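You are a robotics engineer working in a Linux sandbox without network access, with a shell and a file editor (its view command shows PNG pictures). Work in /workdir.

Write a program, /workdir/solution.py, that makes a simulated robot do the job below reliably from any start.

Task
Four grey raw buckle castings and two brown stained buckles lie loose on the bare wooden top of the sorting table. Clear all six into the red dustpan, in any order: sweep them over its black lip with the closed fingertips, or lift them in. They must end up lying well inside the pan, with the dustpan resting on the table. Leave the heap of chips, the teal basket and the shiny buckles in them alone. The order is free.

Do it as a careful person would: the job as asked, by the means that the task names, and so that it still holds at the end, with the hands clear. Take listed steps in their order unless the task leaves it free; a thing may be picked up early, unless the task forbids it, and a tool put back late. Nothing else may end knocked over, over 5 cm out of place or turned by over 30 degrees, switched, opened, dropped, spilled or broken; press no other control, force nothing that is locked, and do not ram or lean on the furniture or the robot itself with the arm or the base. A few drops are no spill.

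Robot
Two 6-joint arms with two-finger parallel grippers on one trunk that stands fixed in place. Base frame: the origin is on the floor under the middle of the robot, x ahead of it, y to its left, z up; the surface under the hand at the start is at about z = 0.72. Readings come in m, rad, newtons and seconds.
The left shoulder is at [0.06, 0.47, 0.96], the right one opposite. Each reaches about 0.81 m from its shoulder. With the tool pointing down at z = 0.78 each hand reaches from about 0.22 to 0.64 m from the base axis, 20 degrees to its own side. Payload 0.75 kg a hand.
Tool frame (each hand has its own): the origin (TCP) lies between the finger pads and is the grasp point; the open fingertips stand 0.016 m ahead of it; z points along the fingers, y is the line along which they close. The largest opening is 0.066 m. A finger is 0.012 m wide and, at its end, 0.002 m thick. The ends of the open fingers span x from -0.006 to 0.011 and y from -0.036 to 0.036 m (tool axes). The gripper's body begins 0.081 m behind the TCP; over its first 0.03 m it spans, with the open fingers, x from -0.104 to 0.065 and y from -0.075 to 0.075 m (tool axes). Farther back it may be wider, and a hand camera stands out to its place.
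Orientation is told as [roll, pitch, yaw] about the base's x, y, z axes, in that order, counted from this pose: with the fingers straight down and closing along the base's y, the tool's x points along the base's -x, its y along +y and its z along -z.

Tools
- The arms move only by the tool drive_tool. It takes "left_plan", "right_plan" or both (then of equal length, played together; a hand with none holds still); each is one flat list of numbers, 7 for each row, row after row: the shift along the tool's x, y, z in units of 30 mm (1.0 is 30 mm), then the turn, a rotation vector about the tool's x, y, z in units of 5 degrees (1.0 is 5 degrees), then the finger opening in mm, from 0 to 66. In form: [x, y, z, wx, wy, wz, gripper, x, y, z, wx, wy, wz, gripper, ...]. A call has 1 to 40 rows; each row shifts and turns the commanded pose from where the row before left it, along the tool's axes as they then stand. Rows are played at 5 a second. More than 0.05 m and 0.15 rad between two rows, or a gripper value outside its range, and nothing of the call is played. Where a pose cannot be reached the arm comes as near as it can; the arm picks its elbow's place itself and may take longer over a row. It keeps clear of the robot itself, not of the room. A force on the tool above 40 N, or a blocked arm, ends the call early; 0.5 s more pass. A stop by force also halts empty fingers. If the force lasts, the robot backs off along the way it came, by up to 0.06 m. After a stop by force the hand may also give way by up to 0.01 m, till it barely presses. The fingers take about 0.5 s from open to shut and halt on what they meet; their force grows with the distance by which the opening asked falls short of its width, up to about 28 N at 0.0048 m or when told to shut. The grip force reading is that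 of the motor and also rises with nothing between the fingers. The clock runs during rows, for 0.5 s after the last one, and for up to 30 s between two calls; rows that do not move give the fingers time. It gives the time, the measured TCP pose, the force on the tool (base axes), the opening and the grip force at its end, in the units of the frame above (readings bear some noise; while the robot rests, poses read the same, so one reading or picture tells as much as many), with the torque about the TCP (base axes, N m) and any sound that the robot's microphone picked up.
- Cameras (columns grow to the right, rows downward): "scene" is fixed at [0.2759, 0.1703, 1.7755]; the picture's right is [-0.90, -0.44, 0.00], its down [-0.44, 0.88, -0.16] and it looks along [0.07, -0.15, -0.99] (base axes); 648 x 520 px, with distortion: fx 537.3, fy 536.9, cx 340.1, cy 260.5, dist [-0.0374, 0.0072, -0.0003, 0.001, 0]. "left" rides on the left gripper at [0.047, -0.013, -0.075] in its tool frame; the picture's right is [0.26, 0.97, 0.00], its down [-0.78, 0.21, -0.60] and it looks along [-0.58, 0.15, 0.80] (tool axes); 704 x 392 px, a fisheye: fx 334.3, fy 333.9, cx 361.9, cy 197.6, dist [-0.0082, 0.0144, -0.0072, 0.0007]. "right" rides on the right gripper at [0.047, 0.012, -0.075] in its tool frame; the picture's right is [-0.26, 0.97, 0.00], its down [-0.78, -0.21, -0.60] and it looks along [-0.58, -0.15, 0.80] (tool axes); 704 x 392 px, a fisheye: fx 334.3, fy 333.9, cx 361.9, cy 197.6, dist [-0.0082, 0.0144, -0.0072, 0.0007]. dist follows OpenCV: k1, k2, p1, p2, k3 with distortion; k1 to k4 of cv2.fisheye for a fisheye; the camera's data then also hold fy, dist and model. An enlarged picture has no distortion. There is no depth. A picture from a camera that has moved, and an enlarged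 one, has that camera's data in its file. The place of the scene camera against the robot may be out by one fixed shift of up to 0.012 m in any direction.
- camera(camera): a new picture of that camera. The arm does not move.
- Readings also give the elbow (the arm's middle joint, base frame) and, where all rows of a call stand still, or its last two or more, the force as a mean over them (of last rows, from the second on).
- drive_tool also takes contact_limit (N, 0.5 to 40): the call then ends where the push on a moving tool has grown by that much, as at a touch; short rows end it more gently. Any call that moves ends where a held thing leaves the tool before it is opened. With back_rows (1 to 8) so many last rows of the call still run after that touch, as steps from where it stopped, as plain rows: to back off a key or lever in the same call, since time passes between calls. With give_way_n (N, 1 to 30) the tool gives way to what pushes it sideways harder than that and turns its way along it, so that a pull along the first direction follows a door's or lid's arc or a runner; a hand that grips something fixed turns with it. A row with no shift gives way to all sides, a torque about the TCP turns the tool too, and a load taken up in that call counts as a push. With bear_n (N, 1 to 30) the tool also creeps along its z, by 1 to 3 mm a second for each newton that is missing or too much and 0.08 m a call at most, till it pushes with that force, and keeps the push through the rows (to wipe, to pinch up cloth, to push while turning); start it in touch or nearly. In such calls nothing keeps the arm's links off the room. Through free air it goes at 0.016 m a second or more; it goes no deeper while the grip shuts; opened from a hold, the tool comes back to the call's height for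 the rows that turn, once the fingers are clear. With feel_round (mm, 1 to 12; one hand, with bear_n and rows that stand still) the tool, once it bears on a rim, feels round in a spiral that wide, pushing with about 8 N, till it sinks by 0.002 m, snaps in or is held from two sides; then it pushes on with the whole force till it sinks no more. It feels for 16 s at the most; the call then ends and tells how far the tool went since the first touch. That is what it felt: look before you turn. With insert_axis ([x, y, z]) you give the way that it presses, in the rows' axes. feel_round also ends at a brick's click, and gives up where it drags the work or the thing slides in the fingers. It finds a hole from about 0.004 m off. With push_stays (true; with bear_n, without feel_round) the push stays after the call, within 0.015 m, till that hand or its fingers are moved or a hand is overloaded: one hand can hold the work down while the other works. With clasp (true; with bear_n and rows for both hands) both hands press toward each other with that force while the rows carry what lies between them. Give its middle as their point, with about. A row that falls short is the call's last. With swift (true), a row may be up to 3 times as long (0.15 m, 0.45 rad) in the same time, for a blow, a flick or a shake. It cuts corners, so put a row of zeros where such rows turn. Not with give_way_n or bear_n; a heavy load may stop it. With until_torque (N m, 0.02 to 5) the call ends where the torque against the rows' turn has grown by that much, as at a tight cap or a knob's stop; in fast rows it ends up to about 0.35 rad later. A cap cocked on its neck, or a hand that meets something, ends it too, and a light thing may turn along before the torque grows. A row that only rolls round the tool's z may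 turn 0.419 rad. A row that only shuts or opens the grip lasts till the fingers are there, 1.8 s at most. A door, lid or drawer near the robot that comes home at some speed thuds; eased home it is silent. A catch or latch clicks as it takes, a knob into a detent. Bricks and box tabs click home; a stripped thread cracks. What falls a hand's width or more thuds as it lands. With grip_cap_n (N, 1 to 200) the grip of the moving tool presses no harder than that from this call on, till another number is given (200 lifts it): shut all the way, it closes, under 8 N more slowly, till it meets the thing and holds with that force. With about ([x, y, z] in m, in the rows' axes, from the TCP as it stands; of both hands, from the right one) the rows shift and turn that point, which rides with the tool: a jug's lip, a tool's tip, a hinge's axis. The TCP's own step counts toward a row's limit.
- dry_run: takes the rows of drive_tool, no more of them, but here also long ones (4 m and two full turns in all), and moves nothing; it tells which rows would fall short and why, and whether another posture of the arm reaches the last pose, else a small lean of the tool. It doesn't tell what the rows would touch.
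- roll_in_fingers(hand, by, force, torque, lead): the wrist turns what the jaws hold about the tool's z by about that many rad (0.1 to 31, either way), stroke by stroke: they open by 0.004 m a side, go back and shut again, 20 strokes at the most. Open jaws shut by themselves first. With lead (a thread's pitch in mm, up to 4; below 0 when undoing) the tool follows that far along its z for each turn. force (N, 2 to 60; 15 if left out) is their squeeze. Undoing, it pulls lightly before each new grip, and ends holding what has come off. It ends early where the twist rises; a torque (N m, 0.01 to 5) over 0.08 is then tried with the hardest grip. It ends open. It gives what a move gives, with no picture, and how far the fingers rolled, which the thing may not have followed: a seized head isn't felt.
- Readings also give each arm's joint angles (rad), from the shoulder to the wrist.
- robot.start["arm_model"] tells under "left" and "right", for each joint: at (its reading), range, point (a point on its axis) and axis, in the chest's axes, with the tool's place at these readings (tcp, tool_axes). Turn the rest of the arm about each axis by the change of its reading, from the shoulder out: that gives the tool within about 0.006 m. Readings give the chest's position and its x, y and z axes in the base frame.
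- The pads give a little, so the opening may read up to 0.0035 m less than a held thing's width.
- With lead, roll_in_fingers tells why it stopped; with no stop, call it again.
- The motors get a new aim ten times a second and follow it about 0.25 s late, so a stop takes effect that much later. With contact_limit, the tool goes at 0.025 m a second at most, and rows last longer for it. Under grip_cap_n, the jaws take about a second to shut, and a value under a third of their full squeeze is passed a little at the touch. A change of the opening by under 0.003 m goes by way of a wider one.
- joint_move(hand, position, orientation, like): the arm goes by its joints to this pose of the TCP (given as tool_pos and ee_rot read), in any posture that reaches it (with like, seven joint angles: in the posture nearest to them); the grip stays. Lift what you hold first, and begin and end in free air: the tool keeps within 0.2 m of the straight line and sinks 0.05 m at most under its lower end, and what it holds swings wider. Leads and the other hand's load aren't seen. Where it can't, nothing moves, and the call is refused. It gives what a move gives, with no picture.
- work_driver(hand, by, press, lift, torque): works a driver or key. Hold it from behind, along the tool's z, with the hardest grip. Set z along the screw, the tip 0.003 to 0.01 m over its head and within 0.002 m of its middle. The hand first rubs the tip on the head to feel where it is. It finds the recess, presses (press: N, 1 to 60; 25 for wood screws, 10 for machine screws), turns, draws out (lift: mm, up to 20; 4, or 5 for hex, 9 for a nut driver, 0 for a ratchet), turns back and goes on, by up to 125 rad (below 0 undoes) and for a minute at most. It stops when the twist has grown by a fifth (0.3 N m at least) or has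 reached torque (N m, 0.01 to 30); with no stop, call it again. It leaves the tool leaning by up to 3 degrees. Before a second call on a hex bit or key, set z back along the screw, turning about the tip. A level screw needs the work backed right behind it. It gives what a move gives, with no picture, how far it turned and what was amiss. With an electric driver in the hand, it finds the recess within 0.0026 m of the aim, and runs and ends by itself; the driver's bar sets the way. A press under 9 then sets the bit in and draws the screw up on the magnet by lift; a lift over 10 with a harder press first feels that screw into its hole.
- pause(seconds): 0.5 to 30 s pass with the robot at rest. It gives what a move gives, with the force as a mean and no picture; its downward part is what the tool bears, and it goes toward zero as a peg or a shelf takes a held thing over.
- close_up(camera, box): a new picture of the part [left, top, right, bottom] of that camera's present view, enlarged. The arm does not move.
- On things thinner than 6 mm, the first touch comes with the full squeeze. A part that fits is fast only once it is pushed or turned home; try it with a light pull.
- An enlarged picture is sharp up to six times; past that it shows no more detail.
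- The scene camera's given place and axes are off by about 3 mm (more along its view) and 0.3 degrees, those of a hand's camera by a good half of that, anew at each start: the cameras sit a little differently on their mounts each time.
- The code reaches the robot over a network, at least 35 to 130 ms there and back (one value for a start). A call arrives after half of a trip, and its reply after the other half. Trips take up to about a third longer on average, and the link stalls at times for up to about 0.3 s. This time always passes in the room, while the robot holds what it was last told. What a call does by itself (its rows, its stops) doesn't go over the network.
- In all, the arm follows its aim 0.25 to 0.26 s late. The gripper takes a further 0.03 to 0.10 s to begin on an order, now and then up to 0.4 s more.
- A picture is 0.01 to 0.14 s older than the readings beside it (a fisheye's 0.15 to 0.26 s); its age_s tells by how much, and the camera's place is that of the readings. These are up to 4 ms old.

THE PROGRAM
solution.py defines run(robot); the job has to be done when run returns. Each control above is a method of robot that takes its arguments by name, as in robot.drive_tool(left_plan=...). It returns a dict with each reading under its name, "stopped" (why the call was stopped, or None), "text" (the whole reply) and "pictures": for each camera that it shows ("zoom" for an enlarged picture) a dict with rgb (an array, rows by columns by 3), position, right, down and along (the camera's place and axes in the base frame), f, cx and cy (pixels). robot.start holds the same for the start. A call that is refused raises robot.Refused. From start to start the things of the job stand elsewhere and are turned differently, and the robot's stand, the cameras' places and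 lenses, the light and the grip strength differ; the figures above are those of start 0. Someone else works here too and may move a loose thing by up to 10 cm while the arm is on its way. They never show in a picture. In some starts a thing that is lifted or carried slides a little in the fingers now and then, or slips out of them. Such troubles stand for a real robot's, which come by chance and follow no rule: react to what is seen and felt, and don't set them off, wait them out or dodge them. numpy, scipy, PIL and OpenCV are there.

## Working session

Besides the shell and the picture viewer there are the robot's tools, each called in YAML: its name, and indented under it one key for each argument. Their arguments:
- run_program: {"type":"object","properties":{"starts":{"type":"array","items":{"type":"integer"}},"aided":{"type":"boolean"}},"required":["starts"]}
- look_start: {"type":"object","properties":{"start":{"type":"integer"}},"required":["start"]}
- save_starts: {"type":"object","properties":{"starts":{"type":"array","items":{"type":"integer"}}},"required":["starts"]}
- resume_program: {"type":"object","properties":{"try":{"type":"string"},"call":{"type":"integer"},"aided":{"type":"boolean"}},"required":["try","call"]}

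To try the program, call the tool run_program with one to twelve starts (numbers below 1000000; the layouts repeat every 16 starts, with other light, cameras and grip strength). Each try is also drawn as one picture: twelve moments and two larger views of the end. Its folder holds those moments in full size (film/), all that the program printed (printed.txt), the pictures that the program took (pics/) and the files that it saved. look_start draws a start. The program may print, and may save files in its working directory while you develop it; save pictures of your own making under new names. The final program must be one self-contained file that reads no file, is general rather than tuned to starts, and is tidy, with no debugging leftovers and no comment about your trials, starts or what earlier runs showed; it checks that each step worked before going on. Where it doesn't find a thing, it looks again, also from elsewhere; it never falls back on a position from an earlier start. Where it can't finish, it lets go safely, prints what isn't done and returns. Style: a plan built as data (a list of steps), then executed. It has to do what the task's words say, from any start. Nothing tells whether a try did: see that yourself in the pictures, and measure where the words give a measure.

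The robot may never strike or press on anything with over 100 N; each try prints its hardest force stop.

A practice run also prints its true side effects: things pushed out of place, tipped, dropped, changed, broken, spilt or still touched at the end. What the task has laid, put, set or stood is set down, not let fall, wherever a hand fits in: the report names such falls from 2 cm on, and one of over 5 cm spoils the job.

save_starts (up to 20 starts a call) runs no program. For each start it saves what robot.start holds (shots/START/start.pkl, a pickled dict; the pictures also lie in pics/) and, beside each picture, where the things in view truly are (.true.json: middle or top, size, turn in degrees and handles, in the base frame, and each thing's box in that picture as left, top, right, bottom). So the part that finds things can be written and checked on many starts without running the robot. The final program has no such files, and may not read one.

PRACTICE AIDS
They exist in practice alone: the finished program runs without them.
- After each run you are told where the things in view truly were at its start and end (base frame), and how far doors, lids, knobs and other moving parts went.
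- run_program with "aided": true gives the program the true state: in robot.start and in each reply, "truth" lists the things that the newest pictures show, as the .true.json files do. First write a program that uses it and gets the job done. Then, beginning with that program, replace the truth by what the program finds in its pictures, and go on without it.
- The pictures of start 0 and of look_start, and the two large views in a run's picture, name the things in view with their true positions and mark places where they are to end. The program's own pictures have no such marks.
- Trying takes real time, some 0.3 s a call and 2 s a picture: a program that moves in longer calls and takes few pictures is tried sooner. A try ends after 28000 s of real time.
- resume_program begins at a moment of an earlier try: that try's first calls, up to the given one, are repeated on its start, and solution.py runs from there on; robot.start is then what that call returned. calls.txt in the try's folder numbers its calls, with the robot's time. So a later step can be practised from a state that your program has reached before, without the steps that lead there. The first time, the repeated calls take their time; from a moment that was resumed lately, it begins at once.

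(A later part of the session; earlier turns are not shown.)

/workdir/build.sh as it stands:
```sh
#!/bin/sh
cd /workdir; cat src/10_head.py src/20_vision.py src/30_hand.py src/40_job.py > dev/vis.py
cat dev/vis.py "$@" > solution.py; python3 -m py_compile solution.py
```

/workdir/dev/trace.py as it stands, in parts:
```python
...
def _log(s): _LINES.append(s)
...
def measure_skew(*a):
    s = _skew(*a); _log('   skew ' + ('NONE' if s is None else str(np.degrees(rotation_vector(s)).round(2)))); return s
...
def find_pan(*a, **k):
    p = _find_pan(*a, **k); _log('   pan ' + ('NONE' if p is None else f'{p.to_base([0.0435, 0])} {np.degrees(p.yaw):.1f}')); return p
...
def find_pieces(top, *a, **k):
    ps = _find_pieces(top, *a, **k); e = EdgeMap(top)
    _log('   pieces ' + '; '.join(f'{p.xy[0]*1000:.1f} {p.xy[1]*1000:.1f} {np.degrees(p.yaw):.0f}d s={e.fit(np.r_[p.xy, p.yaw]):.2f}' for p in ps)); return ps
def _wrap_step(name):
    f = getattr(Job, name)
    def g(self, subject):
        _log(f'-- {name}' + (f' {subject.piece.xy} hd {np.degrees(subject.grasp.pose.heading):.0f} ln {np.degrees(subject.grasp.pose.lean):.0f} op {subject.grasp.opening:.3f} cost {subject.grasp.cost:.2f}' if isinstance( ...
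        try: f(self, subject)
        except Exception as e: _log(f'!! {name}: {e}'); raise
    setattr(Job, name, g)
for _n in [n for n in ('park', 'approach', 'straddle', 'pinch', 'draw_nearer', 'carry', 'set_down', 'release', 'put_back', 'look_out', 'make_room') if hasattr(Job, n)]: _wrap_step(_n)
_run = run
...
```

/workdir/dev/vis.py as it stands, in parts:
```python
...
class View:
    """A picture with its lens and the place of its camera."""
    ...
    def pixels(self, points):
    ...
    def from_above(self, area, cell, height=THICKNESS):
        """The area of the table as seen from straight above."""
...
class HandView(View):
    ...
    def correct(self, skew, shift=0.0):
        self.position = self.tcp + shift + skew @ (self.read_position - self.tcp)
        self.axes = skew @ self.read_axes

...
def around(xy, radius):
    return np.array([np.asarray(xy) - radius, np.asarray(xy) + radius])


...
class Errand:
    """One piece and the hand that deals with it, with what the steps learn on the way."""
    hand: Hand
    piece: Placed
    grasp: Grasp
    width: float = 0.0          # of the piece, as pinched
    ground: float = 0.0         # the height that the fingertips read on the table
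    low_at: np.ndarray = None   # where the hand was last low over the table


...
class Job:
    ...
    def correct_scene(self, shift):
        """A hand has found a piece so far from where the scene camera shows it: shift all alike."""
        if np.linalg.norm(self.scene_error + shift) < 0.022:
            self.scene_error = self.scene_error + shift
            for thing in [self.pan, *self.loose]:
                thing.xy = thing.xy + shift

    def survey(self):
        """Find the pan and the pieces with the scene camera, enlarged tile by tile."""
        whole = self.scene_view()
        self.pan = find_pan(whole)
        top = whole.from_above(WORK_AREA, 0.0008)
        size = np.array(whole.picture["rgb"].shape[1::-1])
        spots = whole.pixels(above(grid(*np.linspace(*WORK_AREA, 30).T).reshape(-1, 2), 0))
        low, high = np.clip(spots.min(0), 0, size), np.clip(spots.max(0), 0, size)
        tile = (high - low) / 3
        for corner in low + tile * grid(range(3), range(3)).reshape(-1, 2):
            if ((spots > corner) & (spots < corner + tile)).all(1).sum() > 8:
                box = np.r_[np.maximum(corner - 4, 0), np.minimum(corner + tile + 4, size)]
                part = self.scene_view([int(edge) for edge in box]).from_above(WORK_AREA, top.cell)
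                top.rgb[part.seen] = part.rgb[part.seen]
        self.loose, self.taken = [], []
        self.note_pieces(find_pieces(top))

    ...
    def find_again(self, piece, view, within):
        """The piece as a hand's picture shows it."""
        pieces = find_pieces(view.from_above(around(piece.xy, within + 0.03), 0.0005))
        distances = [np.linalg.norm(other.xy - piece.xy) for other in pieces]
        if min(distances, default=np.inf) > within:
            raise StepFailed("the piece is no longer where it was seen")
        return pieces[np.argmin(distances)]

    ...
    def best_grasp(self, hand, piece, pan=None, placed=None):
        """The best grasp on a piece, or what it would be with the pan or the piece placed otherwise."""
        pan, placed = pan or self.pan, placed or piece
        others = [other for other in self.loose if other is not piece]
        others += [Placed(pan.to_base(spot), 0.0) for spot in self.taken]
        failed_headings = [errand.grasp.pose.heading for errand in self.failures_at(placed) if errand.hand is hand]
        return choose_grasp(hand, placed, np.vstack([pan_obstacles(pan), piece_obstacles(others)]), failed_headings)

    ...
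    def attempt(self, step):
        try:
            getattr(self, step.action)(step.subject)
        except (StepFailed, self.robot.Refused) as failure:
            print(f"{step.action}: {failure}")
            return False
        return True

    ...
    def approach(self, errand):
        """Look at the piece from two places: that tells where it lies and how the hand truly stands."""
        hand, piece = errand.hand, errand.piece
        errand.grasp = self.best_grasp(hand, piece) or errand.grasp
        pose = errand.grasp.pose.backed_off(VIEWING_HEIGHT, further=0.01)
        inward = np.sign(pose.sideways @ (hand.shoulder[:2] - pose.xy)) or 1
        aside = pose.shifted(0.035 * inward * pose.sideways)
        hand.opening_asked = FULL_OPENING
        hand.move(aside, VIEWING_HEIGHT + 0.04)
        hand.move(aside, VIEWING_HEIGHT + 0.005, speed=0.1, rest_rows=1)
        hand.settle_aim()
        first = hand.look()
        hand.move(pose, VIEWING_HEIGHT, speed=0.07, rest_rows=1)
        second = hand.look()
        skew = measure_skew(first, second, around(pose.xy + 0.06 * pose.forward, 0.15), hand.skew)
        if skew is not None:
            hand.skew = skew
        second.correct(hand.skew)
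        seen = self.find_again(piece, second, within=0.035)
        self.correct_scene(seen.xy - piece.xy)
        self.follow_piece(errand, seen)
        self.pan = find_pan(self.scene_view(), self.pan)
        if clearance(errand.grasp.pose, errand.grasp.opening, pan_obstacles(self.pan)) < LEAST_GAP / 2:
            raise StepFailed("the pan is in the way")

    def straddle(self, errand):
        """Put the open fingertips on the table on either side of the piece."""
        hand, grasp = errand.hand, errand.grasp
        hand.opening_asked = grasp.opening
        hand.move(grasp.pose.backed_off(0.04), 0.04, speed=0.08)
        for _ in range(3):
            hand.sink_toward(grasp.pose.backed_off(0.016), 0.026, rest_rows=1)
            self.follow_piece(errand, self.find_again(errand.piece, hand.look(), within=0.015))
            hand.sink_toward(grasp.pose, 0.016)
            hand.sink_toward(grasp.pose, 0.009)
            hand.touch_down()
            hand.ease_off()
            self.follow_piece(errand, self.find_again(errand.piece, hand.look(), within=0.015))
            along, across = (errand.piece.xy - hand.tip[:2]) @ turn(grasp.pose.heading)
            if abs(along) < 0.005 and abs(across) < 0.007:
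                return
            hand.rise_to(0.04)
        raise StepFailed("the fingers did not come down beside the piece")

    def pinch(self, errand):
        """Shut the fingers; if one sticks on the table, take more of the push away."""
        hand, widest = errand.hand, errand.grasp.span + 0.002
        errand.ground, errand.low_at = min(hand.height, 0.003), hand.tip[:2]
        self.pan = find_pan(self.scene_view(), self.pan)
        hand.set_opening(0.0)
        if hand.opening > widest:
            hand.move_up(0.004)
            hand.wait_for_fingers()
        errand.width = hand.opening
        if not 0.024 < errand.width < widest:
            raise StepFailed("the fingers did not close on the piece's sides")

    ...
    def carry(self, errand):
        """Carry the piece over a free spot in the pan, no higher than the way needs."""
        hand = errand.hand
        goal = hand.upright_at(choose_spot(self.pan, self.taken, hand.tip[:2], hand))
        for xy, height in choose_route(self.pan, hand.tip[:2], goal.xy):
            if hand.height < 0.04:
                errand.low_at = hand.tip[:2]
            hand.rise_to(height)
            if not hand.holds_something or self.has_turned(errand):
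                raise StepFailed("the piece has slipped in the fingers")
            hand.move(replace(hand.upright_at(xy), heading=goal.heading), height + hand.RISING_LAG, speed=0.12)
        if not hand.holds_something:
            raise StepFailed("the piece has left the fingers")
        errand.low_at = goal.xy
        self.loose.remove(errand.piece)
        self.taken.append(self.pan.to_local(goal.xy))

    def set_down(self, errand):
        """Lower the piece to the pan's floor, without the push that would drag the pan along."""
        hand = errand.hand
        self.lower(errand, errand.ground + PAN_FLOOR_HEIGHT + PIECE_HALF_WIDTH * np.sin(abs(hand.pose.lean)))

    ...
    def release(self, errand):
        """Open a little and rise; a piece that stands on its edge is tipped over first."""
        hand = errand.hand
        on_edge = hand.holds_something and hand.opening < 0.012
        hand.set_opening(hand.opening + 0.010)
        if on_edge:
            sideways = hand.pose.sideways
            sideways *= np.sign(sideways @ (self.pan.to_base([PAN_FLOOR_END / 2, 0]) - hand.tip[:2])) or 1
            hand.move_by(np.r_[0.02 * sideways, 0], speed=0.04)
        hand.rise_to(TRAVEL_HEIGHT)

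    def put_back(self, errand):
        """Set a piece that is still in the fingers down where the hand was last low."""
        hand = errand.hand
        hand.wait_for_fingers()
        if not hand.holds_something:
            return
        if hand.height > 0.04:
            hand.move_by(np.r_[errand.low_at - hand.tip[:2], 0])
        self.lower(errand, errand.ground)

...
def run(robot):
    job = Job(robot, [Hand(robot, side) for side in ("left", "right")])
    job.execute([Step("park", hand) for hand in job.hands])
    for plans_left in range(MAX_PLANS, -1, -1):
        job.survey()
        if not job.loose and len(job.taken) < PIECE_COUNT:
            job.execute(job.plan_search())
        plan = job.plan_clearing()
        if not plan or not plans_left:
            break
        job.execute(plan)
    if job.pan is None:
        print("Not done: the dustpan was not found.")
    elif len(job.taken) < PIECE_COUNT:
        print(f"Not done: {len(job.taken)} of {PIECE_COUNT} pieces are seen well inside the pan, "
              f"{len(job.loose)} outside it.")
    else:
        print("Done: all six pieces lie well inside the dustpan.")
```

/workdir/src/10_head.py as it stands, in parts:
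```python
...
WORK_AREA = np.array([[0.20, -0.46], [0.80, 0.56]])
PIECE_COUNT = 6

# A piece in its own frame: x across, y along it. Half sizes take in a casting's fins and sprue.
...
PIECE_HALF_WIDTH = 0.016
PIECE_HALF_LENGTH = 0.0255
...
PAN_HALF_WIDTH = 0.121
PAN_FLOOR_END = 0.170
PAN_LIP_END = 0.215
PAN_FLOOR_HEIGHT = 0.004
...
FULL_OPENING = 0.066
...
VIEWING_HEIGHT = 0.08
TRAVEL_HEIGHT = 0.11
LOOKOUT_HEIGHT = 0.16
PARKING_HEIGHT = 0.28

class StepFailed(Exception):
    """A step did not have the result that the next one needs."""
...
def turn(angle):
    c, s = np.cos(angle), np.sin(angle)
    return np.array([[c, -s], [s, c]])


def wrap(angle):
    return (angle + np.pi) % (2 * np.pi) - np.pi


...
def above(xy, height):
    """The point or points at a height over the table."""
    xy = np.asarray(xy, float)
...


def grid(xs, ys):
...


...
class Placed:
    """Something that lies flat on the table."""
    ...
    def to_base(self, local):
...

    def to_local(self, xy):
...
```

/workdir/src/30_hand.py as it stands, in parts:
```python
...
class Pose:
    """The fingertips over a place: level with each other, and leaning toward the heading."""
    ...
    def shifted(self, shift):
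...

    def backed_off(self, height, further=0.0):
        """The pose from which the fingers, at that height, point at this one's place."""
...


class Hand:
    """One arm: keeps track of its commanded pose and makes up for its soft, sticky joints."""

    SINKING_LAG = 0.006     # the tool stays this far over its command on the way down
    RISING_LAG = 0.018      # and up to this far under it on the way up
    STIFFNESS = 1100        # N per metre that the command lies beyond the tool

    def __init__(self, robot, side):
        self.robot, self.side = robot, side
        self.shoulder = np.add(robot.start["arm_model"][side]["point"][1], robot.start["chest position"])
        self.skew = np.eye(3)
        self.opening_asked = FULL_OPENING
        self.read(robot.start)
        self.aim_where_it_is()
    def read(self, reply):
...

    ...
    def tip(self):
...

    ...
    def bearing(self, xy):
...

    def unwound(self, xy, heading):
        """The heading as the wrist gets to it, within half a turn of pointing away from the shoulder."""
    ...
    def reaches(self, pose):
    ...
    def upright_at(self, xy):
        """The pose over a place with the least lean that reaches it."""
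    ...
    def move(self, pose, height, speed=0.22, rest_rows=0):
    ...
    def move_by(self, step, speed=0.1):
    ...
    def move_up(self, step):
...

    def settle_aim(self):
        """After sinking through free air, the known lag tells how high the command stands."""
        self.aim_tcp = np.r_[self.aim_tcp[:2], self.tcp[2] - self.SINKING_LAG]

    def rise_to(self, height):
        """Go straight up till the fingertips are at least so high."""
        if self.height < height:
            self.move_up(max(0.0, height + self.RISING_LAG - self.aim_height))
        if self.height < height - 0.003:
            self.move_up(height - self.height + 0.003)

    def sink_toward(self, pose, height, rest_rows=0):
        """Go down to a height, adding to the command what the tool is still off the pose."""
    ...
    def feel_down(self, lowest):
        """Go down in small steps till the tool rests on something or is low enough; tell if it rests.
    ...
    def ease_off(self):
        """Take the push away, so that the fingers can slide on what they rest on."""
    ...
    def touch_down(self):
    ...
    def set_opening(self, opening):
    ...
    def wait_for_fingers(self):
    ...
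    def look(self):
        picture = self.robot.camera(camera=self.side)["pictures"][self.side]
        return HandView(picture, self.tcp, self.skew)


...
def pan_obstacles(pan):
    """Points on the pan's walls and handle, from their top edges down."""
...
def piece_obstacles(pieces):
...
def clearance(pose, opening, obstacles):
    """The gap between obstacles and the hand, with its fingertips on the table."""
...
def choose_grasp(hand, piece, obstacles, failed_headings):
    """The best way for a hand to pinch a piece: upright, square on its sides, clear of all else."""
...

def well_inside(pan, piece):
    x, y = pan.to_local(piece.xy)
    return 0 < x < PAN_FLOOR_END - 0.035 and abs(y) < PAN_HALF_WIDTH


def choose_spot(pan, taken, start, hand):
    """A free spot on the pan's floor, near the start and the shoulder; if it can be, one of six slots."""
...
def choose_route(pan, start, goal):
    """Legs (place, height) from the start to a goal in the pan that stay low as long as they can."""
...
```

View /workdir/view/look9.png

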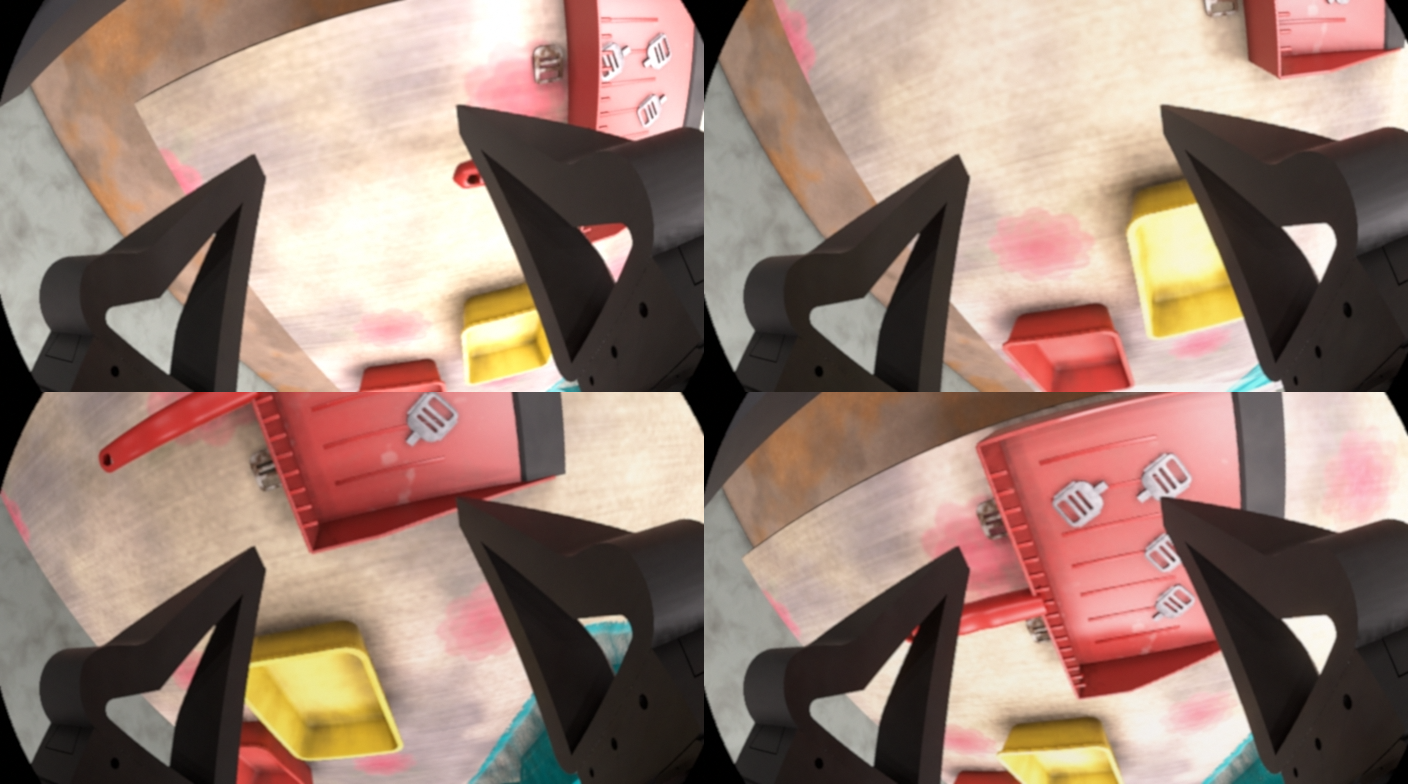

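```bash
cd /workdir; python3 - <<'E'
p='src/30_hand.py'; s=open(p).read()
i=s.index("    def settle_aim("); j=s.index("    def rise_to(")
s=s[:i]+'''    def hover(self, pose, height):
        """Sink to a pose through free air, and learn from the known lag where the command stands.

        A stop or the edge of the arm's reach resets the command to a place that no reading tells.
        """
        self.move(pose, height + 0.035)
        self.move(pose, height, speed=0.1, rest_rows=1)
        outward = turn(self.bearing(pose.xy))[:, 0]
        self.aim_tcp = self.tcp - np.r_[self.OUTWARD_LAG * outward, self.SINKING_LAG]

'''+s[j:]
s=s.replace('''    SINKING_LAG = 0.006     # the tool stays this far over its command on the way down
    RISING_LAG = 0.018      # and up to this far under it on the way up
''','''    SINKING_LAG = 0.006     # the tool stays this far over its command on the way down,
    OUTWARD_LAG = 0.004     # and this much farther from the shoulder;
    RISING_LAG = 0.018      # on the way up it stays as much as this under it
''')
open(p,'w').write(s)
p='src/10_head.py'; s=open(p).read()
s=s.replace("LOOKOUT_HEIGHT = 0.16\n","")
open(p,'w').write(s)
E
cat > src/40_job.py <<'E'
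# ------------------------------------------------------------------------------------- the job

PARKING = {"left": np.array([0.25, 0.64]), "right": np.array([0.25, -0.64])}
PAN_LOOKOUTS = [(-0.015, -0.09), (-0.015, 0.09), (-0.08, 0.09), (-0.08, -0.09)]     # pan frame
TABLE_LOOKOUTS = [(0.31, -0.33), (0.45, -0.33), (0.54, -0.20), (0.50, -0.06), (0.31, -0.10),
                  (0.31, 0.13), (0.44, 0.13), (0.55, 0.20), (0.57, 0.37), (0.44, 0.37), (0.31, 0.37)]
FIRM_LEAN = np.radians(9)       # with more lean only the fingers' corners hold a piece
LEAST_GAP = 0.004               # a grasp that passes the pan more closely is cramped
PAN_LEEWAY = 0.035              # how far the pan may be drawn from its place
MAX_FAILURES = 6                # with one piece at one place
MAX_PLANS = 24


@dataclass
class Errand:
    """One piece and the hand that deals with it, with what the steps learn on the way."""
    hand: Hand
    piece: Placed
    grasp: Grasp
    width: float = 0.0          # of the piece, as pinched
    ground: float = 0.0         # the height that the fingertips read on the table
    low_at: np.ndarray = None   # where the hand was last low with the piece

    @property
    def has_turned(self):
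        return abs(self.hand.opening - self.width) > 0.003


@dataclass
class Step:
    action: str
    arguments: tuple


def with_parking(tasks):
    """Join (hand, steps) tasks into one plan, in which a hand leaves before the other comes."""
    plan = []
    for (hand, steps), (next_hand, _) in zip(tasks, tasks[1:] + [(None, [])]):
        plan += steps
        if next_hand is not hand:
            plan.append(Step("park", (hand,)))
    return plan


@dataclass
class Job:
    robot: object
    hands: list
    pan: Placed = None
    loose: list = field(default_factory=list)       # pieces still to clear
    taken: list = field(default_factory=list)       # spots in the pan's frame where pieces lie
    failed: list = field(default_factory=list)      # errands that went wrong
    pan_drawn: np.ndarray = field(default_factory=lambda: np.zeros(2))
    scene_error: np.ndarray = field(default_factory=lambda: np.zeros(2))

    # ---- looking

    @property
    def all_found(self):
        return self.pan is not None and len(self.loose) + len(self.taken) >= PIECE_COUNT

    def scene_view(self, box=None):
        if box is None:
            view = View(self.robot.camera(camera="scene")["pictures"]["scene"])
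        else:
            view = View(self.robot.close_up(camera="scene", box=box)["pictures"]["zoom"])
        view.position[:2] += self.scene_error
        return view

    def correct_scene(self, shift):
        """A hand has found a piece so far from where the scene camera shows it: shift all alike."""
        if np.linalg.norm(self.scene_error + shift) < 0.022:
            self.scene_error = self.scene_error + shift
            for thing in [self.pan, *self.loose]:
                thing.xy = thing.xy + shift

    def survey(self):
        """Find the pan and the pieces with the scene camera, enlarged tile by tile."""
        whole = self.scene_view()
        self.pan, self.loose, self.taken = find_pan(whole), [], []
        if self.pan is None:
            self.execute(self.plan_search())
        if self.pan is None:
            return
        top = whole.from_above(WORK_AREA, 0.0008)
        size = np.array(whole.picture["rgb"].shape[1::-1])
        spots = whole.pixels(above(grid(*np.linspace(*WORK_AREA, 30).T).reshape(-1, 2), 0))
        low, high = np.clip(spots.min(0), 0, size), np.clip(spots.max(0), 0, size)
        tile = (high - low) / 3
        for corner in low + tile * grid(range(3), range(3)).reshape(-1, 2):
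            if ((spots > corner) & (spots < corner + tile)).all(1).sum() > 8:
                box = np.r_[np.maximum(corner - 4, 0), np.minimum(corner + tile + 4, size)]
                part = self.scene_view([int(edge) for edge in box]).from_above(WORK_AREA, top.cell)
                top.rgb[part.seen] = part.rgb[part.seen]
        pieces = find_pieces(top)[:PIECE_COUNT]
        self.loose = [piece for piece in pieces if not well_inside(self.pan, piece)]
        self.taken = [self.pan.to_local(piece.xy) for piece in pieces if well_inside(self.pan, piece)]
        if not self.loose and not self.all_found:
            self.execute(self.plan_search())

    def look_out(self, hand, pose):
        """Search a part of the table with a hand's camera, for the pan or for missing pieces."""
        if self.all_found:
            return
        hand.move(pose, TRAVEL_HEIGHT + 0.01, rest_rows=2)
        view = hand.look()
        self.pan = self.pan or find_pan(view)
        if self.pan is None:
            return
        for piece in find_pieces(view.from_above(around(pose.xy + 0.05 * pose.forward, 0.16), 0.0007), 0.55):
            known = [other.xy for other in self.loose] + [self.pan.to_base(spot) for spot in self.taken]
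            if not well_inside(self.pan, piece) and all(np.linalg.norm(piece.xy - xy) > 0.035 for xy in known):
                self.loose.append(piece)

    def find_again(self, piece, view, within):
        """The piece as a hand's picture shows it."""
        pieces = find_pieces(view.from_above(around(piece.xy, within + 0.03), 0.0005))
        distances = [np.linalg.norm(other.xy - piece.xy) for other in pieces]
        if min(distances, default=np.inf) > within:
            raise StepFailed("the piece is no longer where it was seen")
        return pieces[np.argmin(distances)]

    def follow_piece(self, errand, seen):
        pose, spin = errand.grasp.pose, wrap(2 * (seen.yaw - errand.piece.yaw)) / 2
        errand.grasp.pose = replace(pose, xy=seen.xy, heading=pose.heading + spin)
        errand.piece.xy, errand.piece.yaw = seen.xy, seen.yaw

    # ---- planning

    def nearest_hand(self, xy):
        return min(self.hands, key=lambda hand: np.linalg.norm(xy - hand.shoulder[:2]))

    def failures_at(self, piece):
        return [errand for errand in self.failed if np.linalg.norm(errand.piece.xy - piece.xy) < 0.015]

    def best_grasp(self, hand, piece, pan=None, placed=None):
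        """The best grasp on a piece, or what it would be with the pan or the piece placed otherwise."""
        pan, placed = pan or self.pan, placed or piece
        others = [other for other in self.loose if other is not piece]
        others += [Placed(pan.to_base(spot), 0.0) for spot in self.taken]
        failed_headings = [errand.grasp.pose.heading for errand in self.failures_at(placed) if errand.hand is hand]
        return choose_grasp(hand, placed, np.vstack([pan_obstacles(pan), piece_obstacles(others)]), failed_headings)

    def best_errand(self, piece):
        options = [Errand(hand, piece, self.best_grasp(hand, piece)) for hand in self.hands]
        return min((errand for errand in options if errand.grasp), default=None,
                   key=lambda errand: errand.grasp.cost + np.linalg.norm(piece.xy - errand.hand.shoulder[:2]))

    def is_cramped(self, grasp):
        return clearance(grasp.pose, grasp.opening, pan_obstacles(self.pan)) < LEAST_GAP

    def better_place(self, errand):
        """Where to slide a piece that only a leaning hand can take, or None."""
        piece, pose = errand.piece, errand.grasp.pose
        if pose.lean <= FIRM_LEAN:
            return None
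        best_cost, best_place = errand.grasp.cost, None
        for distance in np.arange(0.04, 0.13, 0.02):
            for direction in pose.heading + np.radians([180, 150, 210]):
                moved = Placed(piece.xy + turn(direction) @ [distance, 0], piece.yaw)
                way = np.linspace(piece.xy, moved.xy, 8)[1:]
                if moved.xy[0] < NEAREST_SAFE_X or any(on_pan(self.pan, xy, margin=0.02) for xy in way):
                    continue
                grasp = self.best_grasp(errand.hand, piece, placed=moved)
                if grasp and grasp.cost + distance < best_cost:
                    best_cost, best_place = grasp.cost + distance, moved.xy
        return best_place

    def shift_for_room(self, errand):
        """How to draw the pan away from a cramped piece, never toward the table's edge, or None."""
        if not self.is_cramped(errand.grasp) or on_pan(self.pan, errand.piece.xy):
            return None
        best_cost, best_shift = errand.grasp.cost - 0.3, None
        for angle in np.radians(np.arange(-90, 91, 30)):
            shift = turn(angle) @ [PAN_LEEWAY, 0] - self.pan_drawn
            grasp = self.best_grasp(errand.hand, errand.piece, pan=Placed(self.pan.xy + shift, self.pan.yaw))
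            if grasp.cost < best_cost:
                best_cost, best_shift = grasp.cost, shift
        return best_shift

    def plan_search(self):
        """Steps to look with the hands' cameras, first where the pan hides the table from above."""
        poses = [Pose(self.pan.to_base(local), self.pan.yaw) for local in PAN_LOOKOUTS] if self.pan else []
        poses += [Pose(np.array(xy)) for xy in TABLE_LOOKOUTS]
        tasks = []
        for pose in poses:
            hand = self.nearest_hand(pose.xy)
            pose.heading = hand.unwound(pose.xy, pose.heading)
            tasks.append((hand, [Step("look_out", (hand, pose if hand.reaches(pose) else hand.upright_at(pose.xy)))]))
        return with_parking(tasks)

    def plan_clearing(self):
        """Steps for the loose pieces, the nearest to the pan first and troublesome ones last.

        A far piece is only slid nearer, and for a cramped one only room is made: the next plan
        lifts those in.
        """
        errands = [errand for errand in map(self.best_errand, self.loose)
                   if errand and len(self.failures_at(errand.piece)) < MAX_FAILURES]
        errands.sort(key=lambda errand: (self.is_cramped(errand.grasp), len(self.failures_at(errand.piece)),
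                                         np.linalg.norm(errand.piece.xy - self.pan.xy)))
        tasks = []
        for errand in errands:
            shift = self.shift_for_room(errand)
            if shift is not None:
                hand = self.nearest_hand(self.pan.xy)
                tasks.append((hand, [Step("make_room", (hand, shift))]))
                break
            place = self.better_place(errand)
            steps = [Step(action, (errand,)) for action in ("approach", "straddle", "pinch")]
            if place is None:
                steps += [Step("carry", (errand,)), Step("set_down", (errand,))]
            else:
                steps.append(Step("slide", (errand, place - errand.piece.xy)))
            tasks.append((errand.hand, steps + [Step("release", (errand,))]))
        return with_parking(tasks)

    def plan_recovery(self, failed_step):
        """Steps that leave both hands empty and out of the way."""
        subject = failed_step.arguments[0]
        steps = [Step(action, (subject,)) for action in ("put_back", "release") if isinstance(subject, Errand)]
        return steps + [Step("park", (hand,)) for hand in self.hands]

    def execute(self, plan):
        """Run the steps in turn, up to the first that fails."""
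        for step in plan:
            if not self.attempt(step):
                self.failed += [subject for subject in step.arguments if isinstance(subject, Errand)]
                for remedy in self.plan_recovery(step):
                    if not self.attempt(remedy):
                        self.attempt(remedy)
                return

    def attempt(self, step):
        try:
            getattr(self, step.action)(*step.arguments)
        except (StepFailed, self.robot.Refused) as failure:
            print(f"{step.action}: {failure}")
            return False
        return True

    # ---- the steps

    def park(self, hand):
        if np.linalg.norm(hand.tip - above(PARKING[hand.side], PARKING_HEIGHT)) < 0.06:
            return
        hand.rise_to(TRAVEL_HEIGHT)
        hand.opening_asked = FULL_OPENING
        hand.move(Pose(PARKING[hand.side]), PARKING_HEIGHT)

    def approach(self, errand):
        """Look at the piece from two places: that tells where it lies and how the hand truly stands."""
        hand, piece = errand.hand, errand.piece
        was_cramped = self.is_cramped(errand.grasp)
        pose = errand.grasp.pose = replace(errand.grasp.pose, xy=piece.xy)
        pose = pose.backed_off(VIEWING_HEIGHT, further=0.01)
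        inward = np.sign(pose.sideways @ (hand.shoulder[:2] - pose.xy)) or 1
        hand.opening_asked = FULL_OPENING
        hand.hover(pose.shifted(0.035 * inward * pose.sideways), VIEWING_HEIGHT + 0.005)
        first = hand.look()
        hand.move(pose, VIEWING_HEIGHT, speed=0.07, rest_rows=1)
        second = hand.look()
        skew = measure_skew(first, second, around(pose.xy + 0.06 * pose.forward, 0.15), hand.skew)
        if skew is not None:
            hand.skew = skew
        second.correct(hand.skew)
        seen = self.find_again(piece, second, within=0.035)
        self.correct_scene(seen.xy - piece.xy)
        self.follow_piece(errand, seen)
        self.pan = find_pan(self.scene_view(), self.pan)
        if self.is_cramped(errand.grasp) and not was_cramped:
            raise StepFailed("the pan is in the way")

    def straddle(self, errand):
        """Put the open fingertips on the table on either side of the piece."""
        hand, grasp = errand.hand, errand.grasp
        hand.opening_asked = grasp.opening
        hand.move(grasp.pose.backed_off(0.04), 0.04, speed=0.08)
        for _ in range(3):
            hand.sink_toward(grasp.pose.backed_off(0.016), 0.026, rest_rows=1)
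            self.follow_piece(errand, self.find_again(errand.piece, hand.look(), within=0.015))
            hand.sink_toward(grasp.pose, 0.016)
            hand.sink_toward(grasp.pose, 0.009)
            hand.touch_down()
            hand.ease_off()
            self.follow_piece(errand, self.find_again(errand.piece, hand.look(), within=0.015))
            along, across = (errand.piece.xy - hand.tip[:2]) @ turn(grasp.pose.heading)
            if abs(along) < 0.005 and abs(across) < 0.007:
                return
            hand.rise_to(0.04)
        raise StepFailed("the fingers did not come down beside the piece")

    def pinch(self, errand):
        """Shut the fingers; if one sticks on the table, take more of the push away."""
        hand, widest = errand.hand, errand.grasp.span + 0.002
        errand.ground, errand.low_at = min(hand.height, 0.003), hand.tip[:2]
        self.pan = find_pan(self.scene_view(), self.pan)
        hand.set_opening(0.0)
        if hand.opening > widest:
            hand.move_up(0.004)
            hand.wait_for_fingers()
        errand.width = hand.opening
        if not 0.024 < errand.width < widest:
            raise StepFailed("the fingers did not close on the piece's sides")

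    def check_hold(self, errand):
        if not errand.hand.holds_something or errand.has_turned:
            raise StepFailed("the piece has slipped in the fingers")

    def slide(self, errand, shift):
        """Draw the pinched piece over the table, which keeps it from turning in the fingers."""
        hand = errand.hand
        hand.move_up(errand.ground + hand.RISING_LAG - hand.aim_height)
        hand.move_by(np.r_[shift, 0], speed=0.08)
        errand.low_at = hand.tip[:2]
        self.check_hold(errand)
        self.lower(errand, errand.ground + 0.003)

    def carry(self, errand):
        """Carry the piece over a free spot in the pan, no higher than the way needs."""
        hand = errand.hand
        goal = hand.upright_at(choose_spot(self.pan, self.taken, hand.tip[:2], hand))
        for xy, height in choose_route(self.pan, hand.tip[:2], goal.xy):
            if hand.height < 0.04:
                errand.low_at = hand.tip[:2]
            hand.rise_to(height)
            self.check_hold(errand)
            hand.move(replace(hand.upright_at(xy), heading=goal.heading), height + hand.RISING_LAG, speed=0.12)
        errand.low_at = goal.xy
        self.check_hold(errand)
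        self.loose.remove(errand.piece)
        self.taken.append(self.pan.to_local(goal.xy))

    def set_down(self, errand):
        """Lower the piece to the pan's floor, without the push that would drag the pan along."""
        overhang = PIECE_HALF_WIDTH * np.sin(abs(errand.hand.pose.lean))
        self.lower(errand, errand.ground + PAN_FLOOR_HEIGHT + overhang)

    def lower(self, errand, ground):
        hand = errand.hand
        hanging = 2 * PIECE_HALF_LENGTH if errand.has_turned else 0.014
        if hand.height > ground + hanging:
            hand.sink_toward(hand.pose, ground + hanging)
        if hand.feel_down(lowest=ground + 0.004):
            hand.ease_off()

    def release(self, errand):
        """Open a little and rise; a piece that stands on its edge is tipped over first."""
        hand = errand.hand
        if hand.holds_something:
            on_edge = hand.opening < 0.012
            hand.set_opening(hand.opening + 0.010)
            if on_edge:
                inward = hand.pose.sideways @ (self.pan.to_base([PAN_FLOOR_END / 2, 0]) - hand.tip[:2])
                hand.move_by(np.r_[np.copysign(0.02, inward) * hand.pose.sideways, 0], speed=0.04)
        hand.rise_to(TRAVEL_HEIGHT)

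    def put_back(self, errand):
        """Set a piece that is still in the fingers down where the hand was last low."""
        hand = errand.hand
        hand.wait_for_fingers()
        if not hand.holds_something:
            return
        if hand.height > 0.04:
            hand.move_by(np.r_[errand.low_at - hand.tip[:2], 0])
        self.lower(errand, errand.ground)

    def make_room(self, hand, shift):
        """Draw the pan along with the closed fingertips on its floor."""
        self.pan = find_pan(self.scene_view(), self.pan)
        spot = choose_spot(self.pan, self.taken, self.pan.to_base([PAN_FLOOR_END / 2, 0]), hand)
        pose = replace(hand.upright_at(spot), lean=max(hand.upright_at(xy).lean for xy in (spot, spot + 1.5 * shift)))
        hand.opening_asked = 0.0
        hand.hover(pose, VIEWING_HEIGHT)
        hand.sink_toward(pose, 0.018)
        hand.touch_down()
        self.pan_drawn = self.pan_drawn + shift
        hand.move_by(np.r_[shift, 0], speed=0.04)


def run(robot):
    job = Job(robot, [Hand(robot, side) for side in ("left", "right")])
    job.execute([Step("park", (hand,)) for hand in job.hands])
    job.survey()
    for _ in range(MAX_PLANS):
        plan = job.plan_clearing()
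        if not plan:
            break
        job.execute(plan)
        job.survey()
    if job.pan is None:
        print("Not done: the dustpan was not found.")
    elif len(job.taken) < PIECE_COUNT:
        print(f"Not done: {len(job.taken)} of {PIECE_COUNT} pieces are seen well inside the pan, "
              f"{len(job.loose)} outside it.")
    else:
        print("Done: all six pieces lie well inside the dustpan.")
E
python3 - <<'E'
p='/workdir/src/30_hand.py'; s=open(p).read()
s=s.replace('''def well_inside(pan, piece):
''','''def on_pan(pan, xy, margin=0.0):
    x, y = pan.to_local(xy)
    return -margin < x < PAN_LIP_END + margin and abs(y) < PAN_HALF_WIDTH + margin


def well_inside(pan, piece):
''')
open(p,'w').write(s)
p='/workdir/src/10_head.py'; s=open(p).read()
s=s.replace("PIECE_COUNT = 6\n","NEAREST_SAFE_X = 0.30                   # nearer to the robot, the table's edge is close\nPIECE_COUNT = 6\n")
open(p,'w').write(s)
p='/workdir/dev/trace.py'; s=open(p).read()
s=s.replace("def g(self, subject):","def g(self, subject, *more):").replace("try: f(self, subject)","try: f(self, subject, *more)").replace("'draw_nearer'","'slide'").replace("_log(f'-- {name}' +","_log(f'-- {name} {more or \"\"}' +")
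open(p,'w').write(s)
E
cat > dev/drop.py <<'E'

# ---- dev harness: let the first carries drop their piece on the way
MAX_PLANS = 12
_carry = Job.carry
_drops = {'n': 0}
def _dropping_carry(self, errand):
    hand = errand.hand
    rng = np.random.default_rng(int(abs(self.robot.start['left_tool_pos'][0]) * 1e4) + _drops['n'])
    behind = self.pan.to_local(errand.piece.xy)[0] < 0
    key = 'b' if behind else 'f'
    if _drops.get(key, 0) >= (2 if behind else 1): return _carry(self, errand)
    _drops[key] = _drops.get(key, 0) + 1; _drops['n'] += 1
    side = np.sign(self.pan.to_local(errand.piece.xy)[1])
    local = [rng.uniform(-0.04, 0.005), side * rng.uniform(0.025, 0.075)] if behind else [rng.uniform(0.15, 0.225), rng.uniform(-0.06, 0.06)]
    print('drop at', np.round(local, 3))
    h = 0.07 if behind else 0.016
    hand.rise_to(h)
    hand.move(hand.upright_at(self.pan.to_base(local)), h + 0.01, speed=0.12)
    hand.set_opening(0.05)
    raise StepFailed('dropped on purpose')
Job.carry = _dropping_carry
E
./build.sh dev/trace.py dev/drop.py; python3 - <<'E'
import glob,re,numpy as np
# did anyone move a piece?  distance between planned and found places at each approach
for f in sorted(glob.glob('/workdir/runs/00[456]*/trace.txt')):
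    L=open(f).read().split('\n'); out=[]
    for i,l in enumerate(L):
        m=re.match(r'-- approach *\[ *([-\d.]+) +([-\d.]+)',l)
        if m:
            p=np.array(list(map(float,m.groups())))*1000
            for k in L[i+1:i+8]:
                if k.startswith('   pieces'):
                    ps=[np.array(list(map(float,x.split()[:2]))) for x in k[10:].split('; ') if x.strip()]
                    out.append(round(min([np.linalg.norm(q-p) for q in ps],default=99))); break
    print(f.split('/')[3],out[:14])
E
```

```text
004_start0 [9, 10, 9, 7, 8, 3, 11, 9, 7, 5, 3, 3, 3, 7]
004_start1 [11, 11, 9, 4, 1, 99, 99, 99, 99, 99, 99, 99, 99, 99]
004_start3 [11, 10, 10, 13, 4, 10, 10]
005_start0 [11, 0, 3, 1, 0, 2, 5, 6, 2]
005_start1 [7, 1, 2, 1, 3, 3, 2, 6]
005_start2 [11, 2, 3, 2, 1, 2]
005_start4 [7, 1, 5, 2, 3, 1, 2]
005_start5 [4, 0, 5, 6, 8, 6, 3]
005_start7 [2, 2, 5, 3, 4, 1, 4, 3]
006_start10 [7, 2, 2, 1, 1, 1, 0, 1, 1, 1, 1, 2, 1, 1]
006_start11 [4, 4, 3, 3, 3, 2, 2, 11]
006_start12 [7, 3, 2, 3, 2, 5]
006_start13 [8, 1, 6, 1, 11, 7, 4, 4, 4, 7, 9, 8, 7, 7]
006_start8 [16, 5, 3, 1, 2, 2, 1]
006_start9 [13, 2, 1, 1, 2, 5]
```

run_program:
  starts: [14,15,16,17,18,19]

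```text
start 14: the program ran to its end; ended at 442 s after 416 calls; force stops 0; side effects: none; picture: runs/007_start14/film.png
truly, at the start (base frame, m): raw buckle casting middle [0.493, 0.341, 0.722], turned -128.0 degrees; dustpan middle [0.38, -0.008, 0.752], turned 90.0 degrees; raw buckle casting middle [0.34, 0.365, 0.722], turned -37.0 degrees; raw buckle casting middle [0.599, 0.244, 0.722], turned 88.0 degrees; raw buckle casting middle [0.414, 0.222, 0.722], turned -110.0 degrees; stained buckle middle [0.44, -0.16, 0.722], turned 90.0 degrees; stained buckle middle [0.32, -0.16, 0.722], turned 90.0 degrees; buckle middle [0.694, 0.551, 0.744], turned -135.0 degrees; buckle middle [0.74, 0.497, 0.745], turned 27.0 degrees; buckle middle [0.692, 0.6, 0.751], turned -82.0 degrees; buckle middle [0.737, 0.555, 0.754], turned -91.0 degrees; buckle middle [0.701, 0.649, 0.762], turned 66.0 degrees
truly, at the end (base frame, m): raw buckle casting middle [0.336, 0.05, 0.726], turned -149.0 degrees; dustpan middle [0.383, -0.012, 0.752], turned 89.0 degrees; raw buckle casting middle [0.389, 0.045, 0.726], turned -143.0 degrees; raw buckle casting middle [0.441, 0.05, 0.726], turned 41.0 degrees; raw buckle casting middle [0.44, -0.006, 0.726], turned -50.0 degrees; stained buckle middle [0.386, -0.005, 0.725], turned 145.0 degrees; stained buckle middle [0.329, 0.004, 0.725], turned -32.0 degrees
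drop at [0.001 0.039]
carry: dropped on purpose
drop at [-0.029 -0.059]
carry: dropped on purpose
drop at [ 0.195 -0.002]
carry: dropped on purpose
pinch: the fingers did not close on the piece's sides
pinch: the fingers did not close on the piece's sides
carry: stopped in row 2 (left hand): the held thing left the tool; the commanded pose is now the measured one
Done: all six pieces lie well inside the dustpan.

start 15: the program ran to its end; ended at 444 s after 427 calls; force stops 0; side effects: none; picture: runs/007_start15/film.png
truly, at the start (base frame, m): raw buckle casting middle [0.495, 0.329, 0.722], turned 86.0 degrees; dustpan middle [0.38, -0.058, 0.752], turned 90.0 degrees; raw buckle casting middle [0.311, 0.256, 0.722], turned -107.0 degrees; raw buckle casting middle [0.548, 0.225, 0.722], turned -165.0 degrees; raw buckle casting middle [0.41, 0.182, 0.722], turned 32.0 degrees; stained buckle middle [0.44, -0.21, 0.722], turned 90.0 degrees; stained buckle middle [0.32, -0.21, 0.722], turned 90.0 degrees
truly, at the end (base frame, m): raw buckle casting middle [0.534, -0.042, 0.726], turned 42.0 degrees; dustpan middle [0.484, -0.103, 0.752], turned 93.0 degrees; raw buckle casting middle [0.484, -0.051, 0.726], turned -141.0 degrees; raw buckle casting middle [0.421, -0.048, 0.726], turned -146.0 degrees; raw buckle casting middle [0.477, -0.099, 0.726], turned 35.0 degrees; stained buckle middle [0.542, -0.095, 0.725], turned 129.0 degrees; stained buckle middle [0.433, -0.099, 0.725], turned 139.0 degrees
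approach: the pan is in the way
drop at [ 0.2   -0.044]
carry: dropped on purpose
pinch: the fingers did not close on the piece's sides
drop at [-0.008  0.033]
carry: dropped on purpose
drop at [-0.033  0.072]
carry: dropped on purpose
carry: stopped in row 2 (left hand): the held thing left the tool; the commanded pose is now the measured one
put_back: stopped in row 1 (left hand): the held thing left the tool; the commanded pose is now the measured one
Done: all six pieces lie well inside the dustpan.

start 16: the program ran to its end; ended at 511 s after 482 calls; force stops 0; side effects: none; picture: runs/007_start16/film.png
truly, at the start (base frame, m): raw buckle casting middle [0.452, 0.216, 0.722], turned -165.0 degrees; dustpan middle [0.38, -0.008, 0.752], turned 90.0 degrees; raw buckle casting middle [0.499, 0.342, 0.722], turned 61.0 degrees; raw buckle casting middle [0.596, 0.158, 0.722], turned -80.0 degrees; raw buckle casting middle [0.636, 0.265, 0.722], turned -53.0 degrees; stained buckle middle [0.44, -0.16, 0.722], turned 90.0 degrees; stained buckle middle [0.32, -0.16, 0.722], turned 90.0 degrees; buckle middle [0.694, 0.551, 0.744], turned -135.0 degrees; buckle middle [0.74, 0.497, 0.745], turned 27.0 degrees
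truly, at the end (base frame, m): raw buckle casting middle [0.409, 0.065, 0.726], turned -143.0 degrees; dustpan middle [0.408, 0.008, 0.752], turned 90.0 degrees; raw buckle casting middle [0.346, 0.077, 0.726], turned 32.0 degrees; raw buckle casting middle [0.466, 0.062, 0.726], turned -136.0 degrees; raw buckle casting middle [0.41, 0.012, 0.726], turned -143.0 degrees; stained buckle middle [0.353, 0.017, 0.725], turned -120.0 degrees; stained buckle middle [0.459, 0.014, 0.725], turned 140.0 degrees
drop at [-0.022  0.039]
carry: dropped on purpose
drop at [-0.033 -0.03 ]
carry: dropped on purpose
straddle: the piece is no longer where it was seen
drop at [ 0.194 -0.014]
carry: dropped on purpose
pinch: the fingers did not close on the piece's sides
pinch: the fingers did not close on the piece's sides
Done: all six pieces lie well inside the dustpan.

start 17: the program ran to its end; ended at 440 s after 425 calls; force stops 0; side effects: none; picture: runs/007_start17/film.png
truly, at the start (base frame, m): raw buckle casting middle [0.41, 0.381, 0.722], turned -51.0 degrees; dustpan middle [0.43, -0.008, 0.752], turned 90.0 degrees; raw buckle casting middle [0.414, 0.255, 0.722], turned 36.0 degrees; raw buckle casting middle [0.544, 0.213, 0.722], turned 20.0 degrees; raw buckle casting middle [0.677, 0.275, 0.722], turned -112.0 degrees; stained buckle middle [0.49, -0.16, 0.722], turned 90.0 degrees; stained buckle middle [0.37, -0.16, 0.722], turned 90.0 degrees
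truly, at the end (base frame, m): raw buckle casting middle [0.453, 0.056, 0.726], turned -137.0 degrees; dustpan middle [0.454, -0.006, 0.752], turned 92.0 degrees; raw buckle casting middle [0.503, 0.064, 0.726], turned 46.0 degrees; raw buckle casting middle [0.397, 0.067, 0.726], turned 39.0 degrees; raw buckle casting middle [0.508, -0.005, 0.726], turned -136.0 degrees; stained buckle middle [0.402, -0.003, 0.725], turned 148.0 degrees; stained buckle middle [0.451, -0.001, 0.725], turned -39.0 degrees
drop at [-0.014  0.063]
carry: dropped on purpose
drop at [-0.026  0.031]
carry: dropped on purpose
drop at [0.156 0.047]
carry: dropped on purpose
carry: stopped in row 1 (left hand): the held thing left the tool; the commanded pose is now the measured one
Done: all six pieces lie well inside the dustpan.

start 18: the program ran to its end; ended at 387 s after 357 calls; force stops 0; side effects: none; picture: runs/007_start18/film.png
truly, at the start (base frame, m): raw buckle casting middle [0.437, 0.204, 0.722], turned 99.0 degrees; dustpan middle [0.38, -0.058, 0.752], turned 90.0 degrees; raw buckle casting middle [0.338, 0.347, 0.722], turned -21.0 degrees; raw buckle casting middle [0.544, 0.195, 0.722], turned 31.0 degrees; raw buckle casting middle [0.454, 0.266, 0.722], turned 90.0 degrees; stained buckle middle [0.44, -0.21, 0.722], turned 90.0 degrees; stained buckle middle [0.32, -0.21, 0.722], turned 90.0 degrees
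truly, at the end (base frame, m): raw buckle casting middle [0.377, 0.003, 0.726], turned 34.0 degrees; dustpan middle [0.382, -0.059, 0.752], turned 90.0 degrees; raw buckle casting middle [0.432, -0.058, 0.726], turned 35.0 degrees; raw buckle casting middle [0.435, 0.005, 0.726], turned 38.0 degrees; raw buckle casting middle [0.325, 0.01, 0.726], turned 29.0 degrees; stained buckle middle [0.382, -0.05, 0.725], turned 143.0 degrees; stained buckle middle [0.326, -0.05, 0.725], turned -123.0 degrees
drop at [-0.002  0.075]
carry: dropped on purpose
drop at [-0.036 -0.073]
carry: dropped on purpose
drop at [ 0.153 -0.024]
carry: dropped on purpose
carry: stopped in row 6 (left hand): the held thing left the tool; the commanded pose is now the measured one
Done: all six pieces lie well inside the dustpan.

start 19: the program ran to its end; ended at 358 s after 356 calls; force stops 0; side effects: none; picture: runs/007_start19/film.png
truly, at the start (base frame, m): raw buckle casting middle [0.406, 0.296, 0.722], turned -13.0 degrees; dustpan middle [0.38, -0.058, 0.752], turned 90.0 degrees; raw buckle casting middle [0.469, 0.309, 0.722], turned -16.0 degrees; raw buckle casting middle [0.543, 0.094, 0.722], turned -16.0 degrees; raw buckle casting middle [0.496, 0.181, 0.722], turned 167.0 degrees; stained buckle middle [0.44, -0.21, 0.722], turned 90.0 degrees; stained buckle middle [0.32, -0.21, 0.722], turned 90.0 degrees
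truly, at the end (base frame, m): raw buckle casting middle [0.462, 0.018, 0.726], turned 40.0 degrees; dustpan middle [0.407, -0.045, 0.752], turned 91.0 degrees; raw buckle casting middle [0.409, -0.034, 0.726], turned 33.0 degrees; raw buckle casting middle [0.353, 0.009, 0.726], turned -149.0 degrees; raw buckle casting middle [0.414, 0.017, 0.726], turned -144.0 degrees; stained buckle middle [0.354, -0.038, 0.725], turned 150.0 degrees; stained buckle middle [0.463, -0.04, 0.725], turned -43.0 degrees
drop at [0.003 0.07 ]
carry: dropped on purpose
drop at [-0.036  0.044]
carry: dropped on purpose
drop at [0.217 0.04 ]
carry: stopped in row 9 (left hand): the held thing left the tool; the commanded pose is now the measured one
carry: stopped in row 5 (left hand): the held thing left the tool; the commanded pose is now the measured one
Done: all six pieces lie well inside the dustpan.
```

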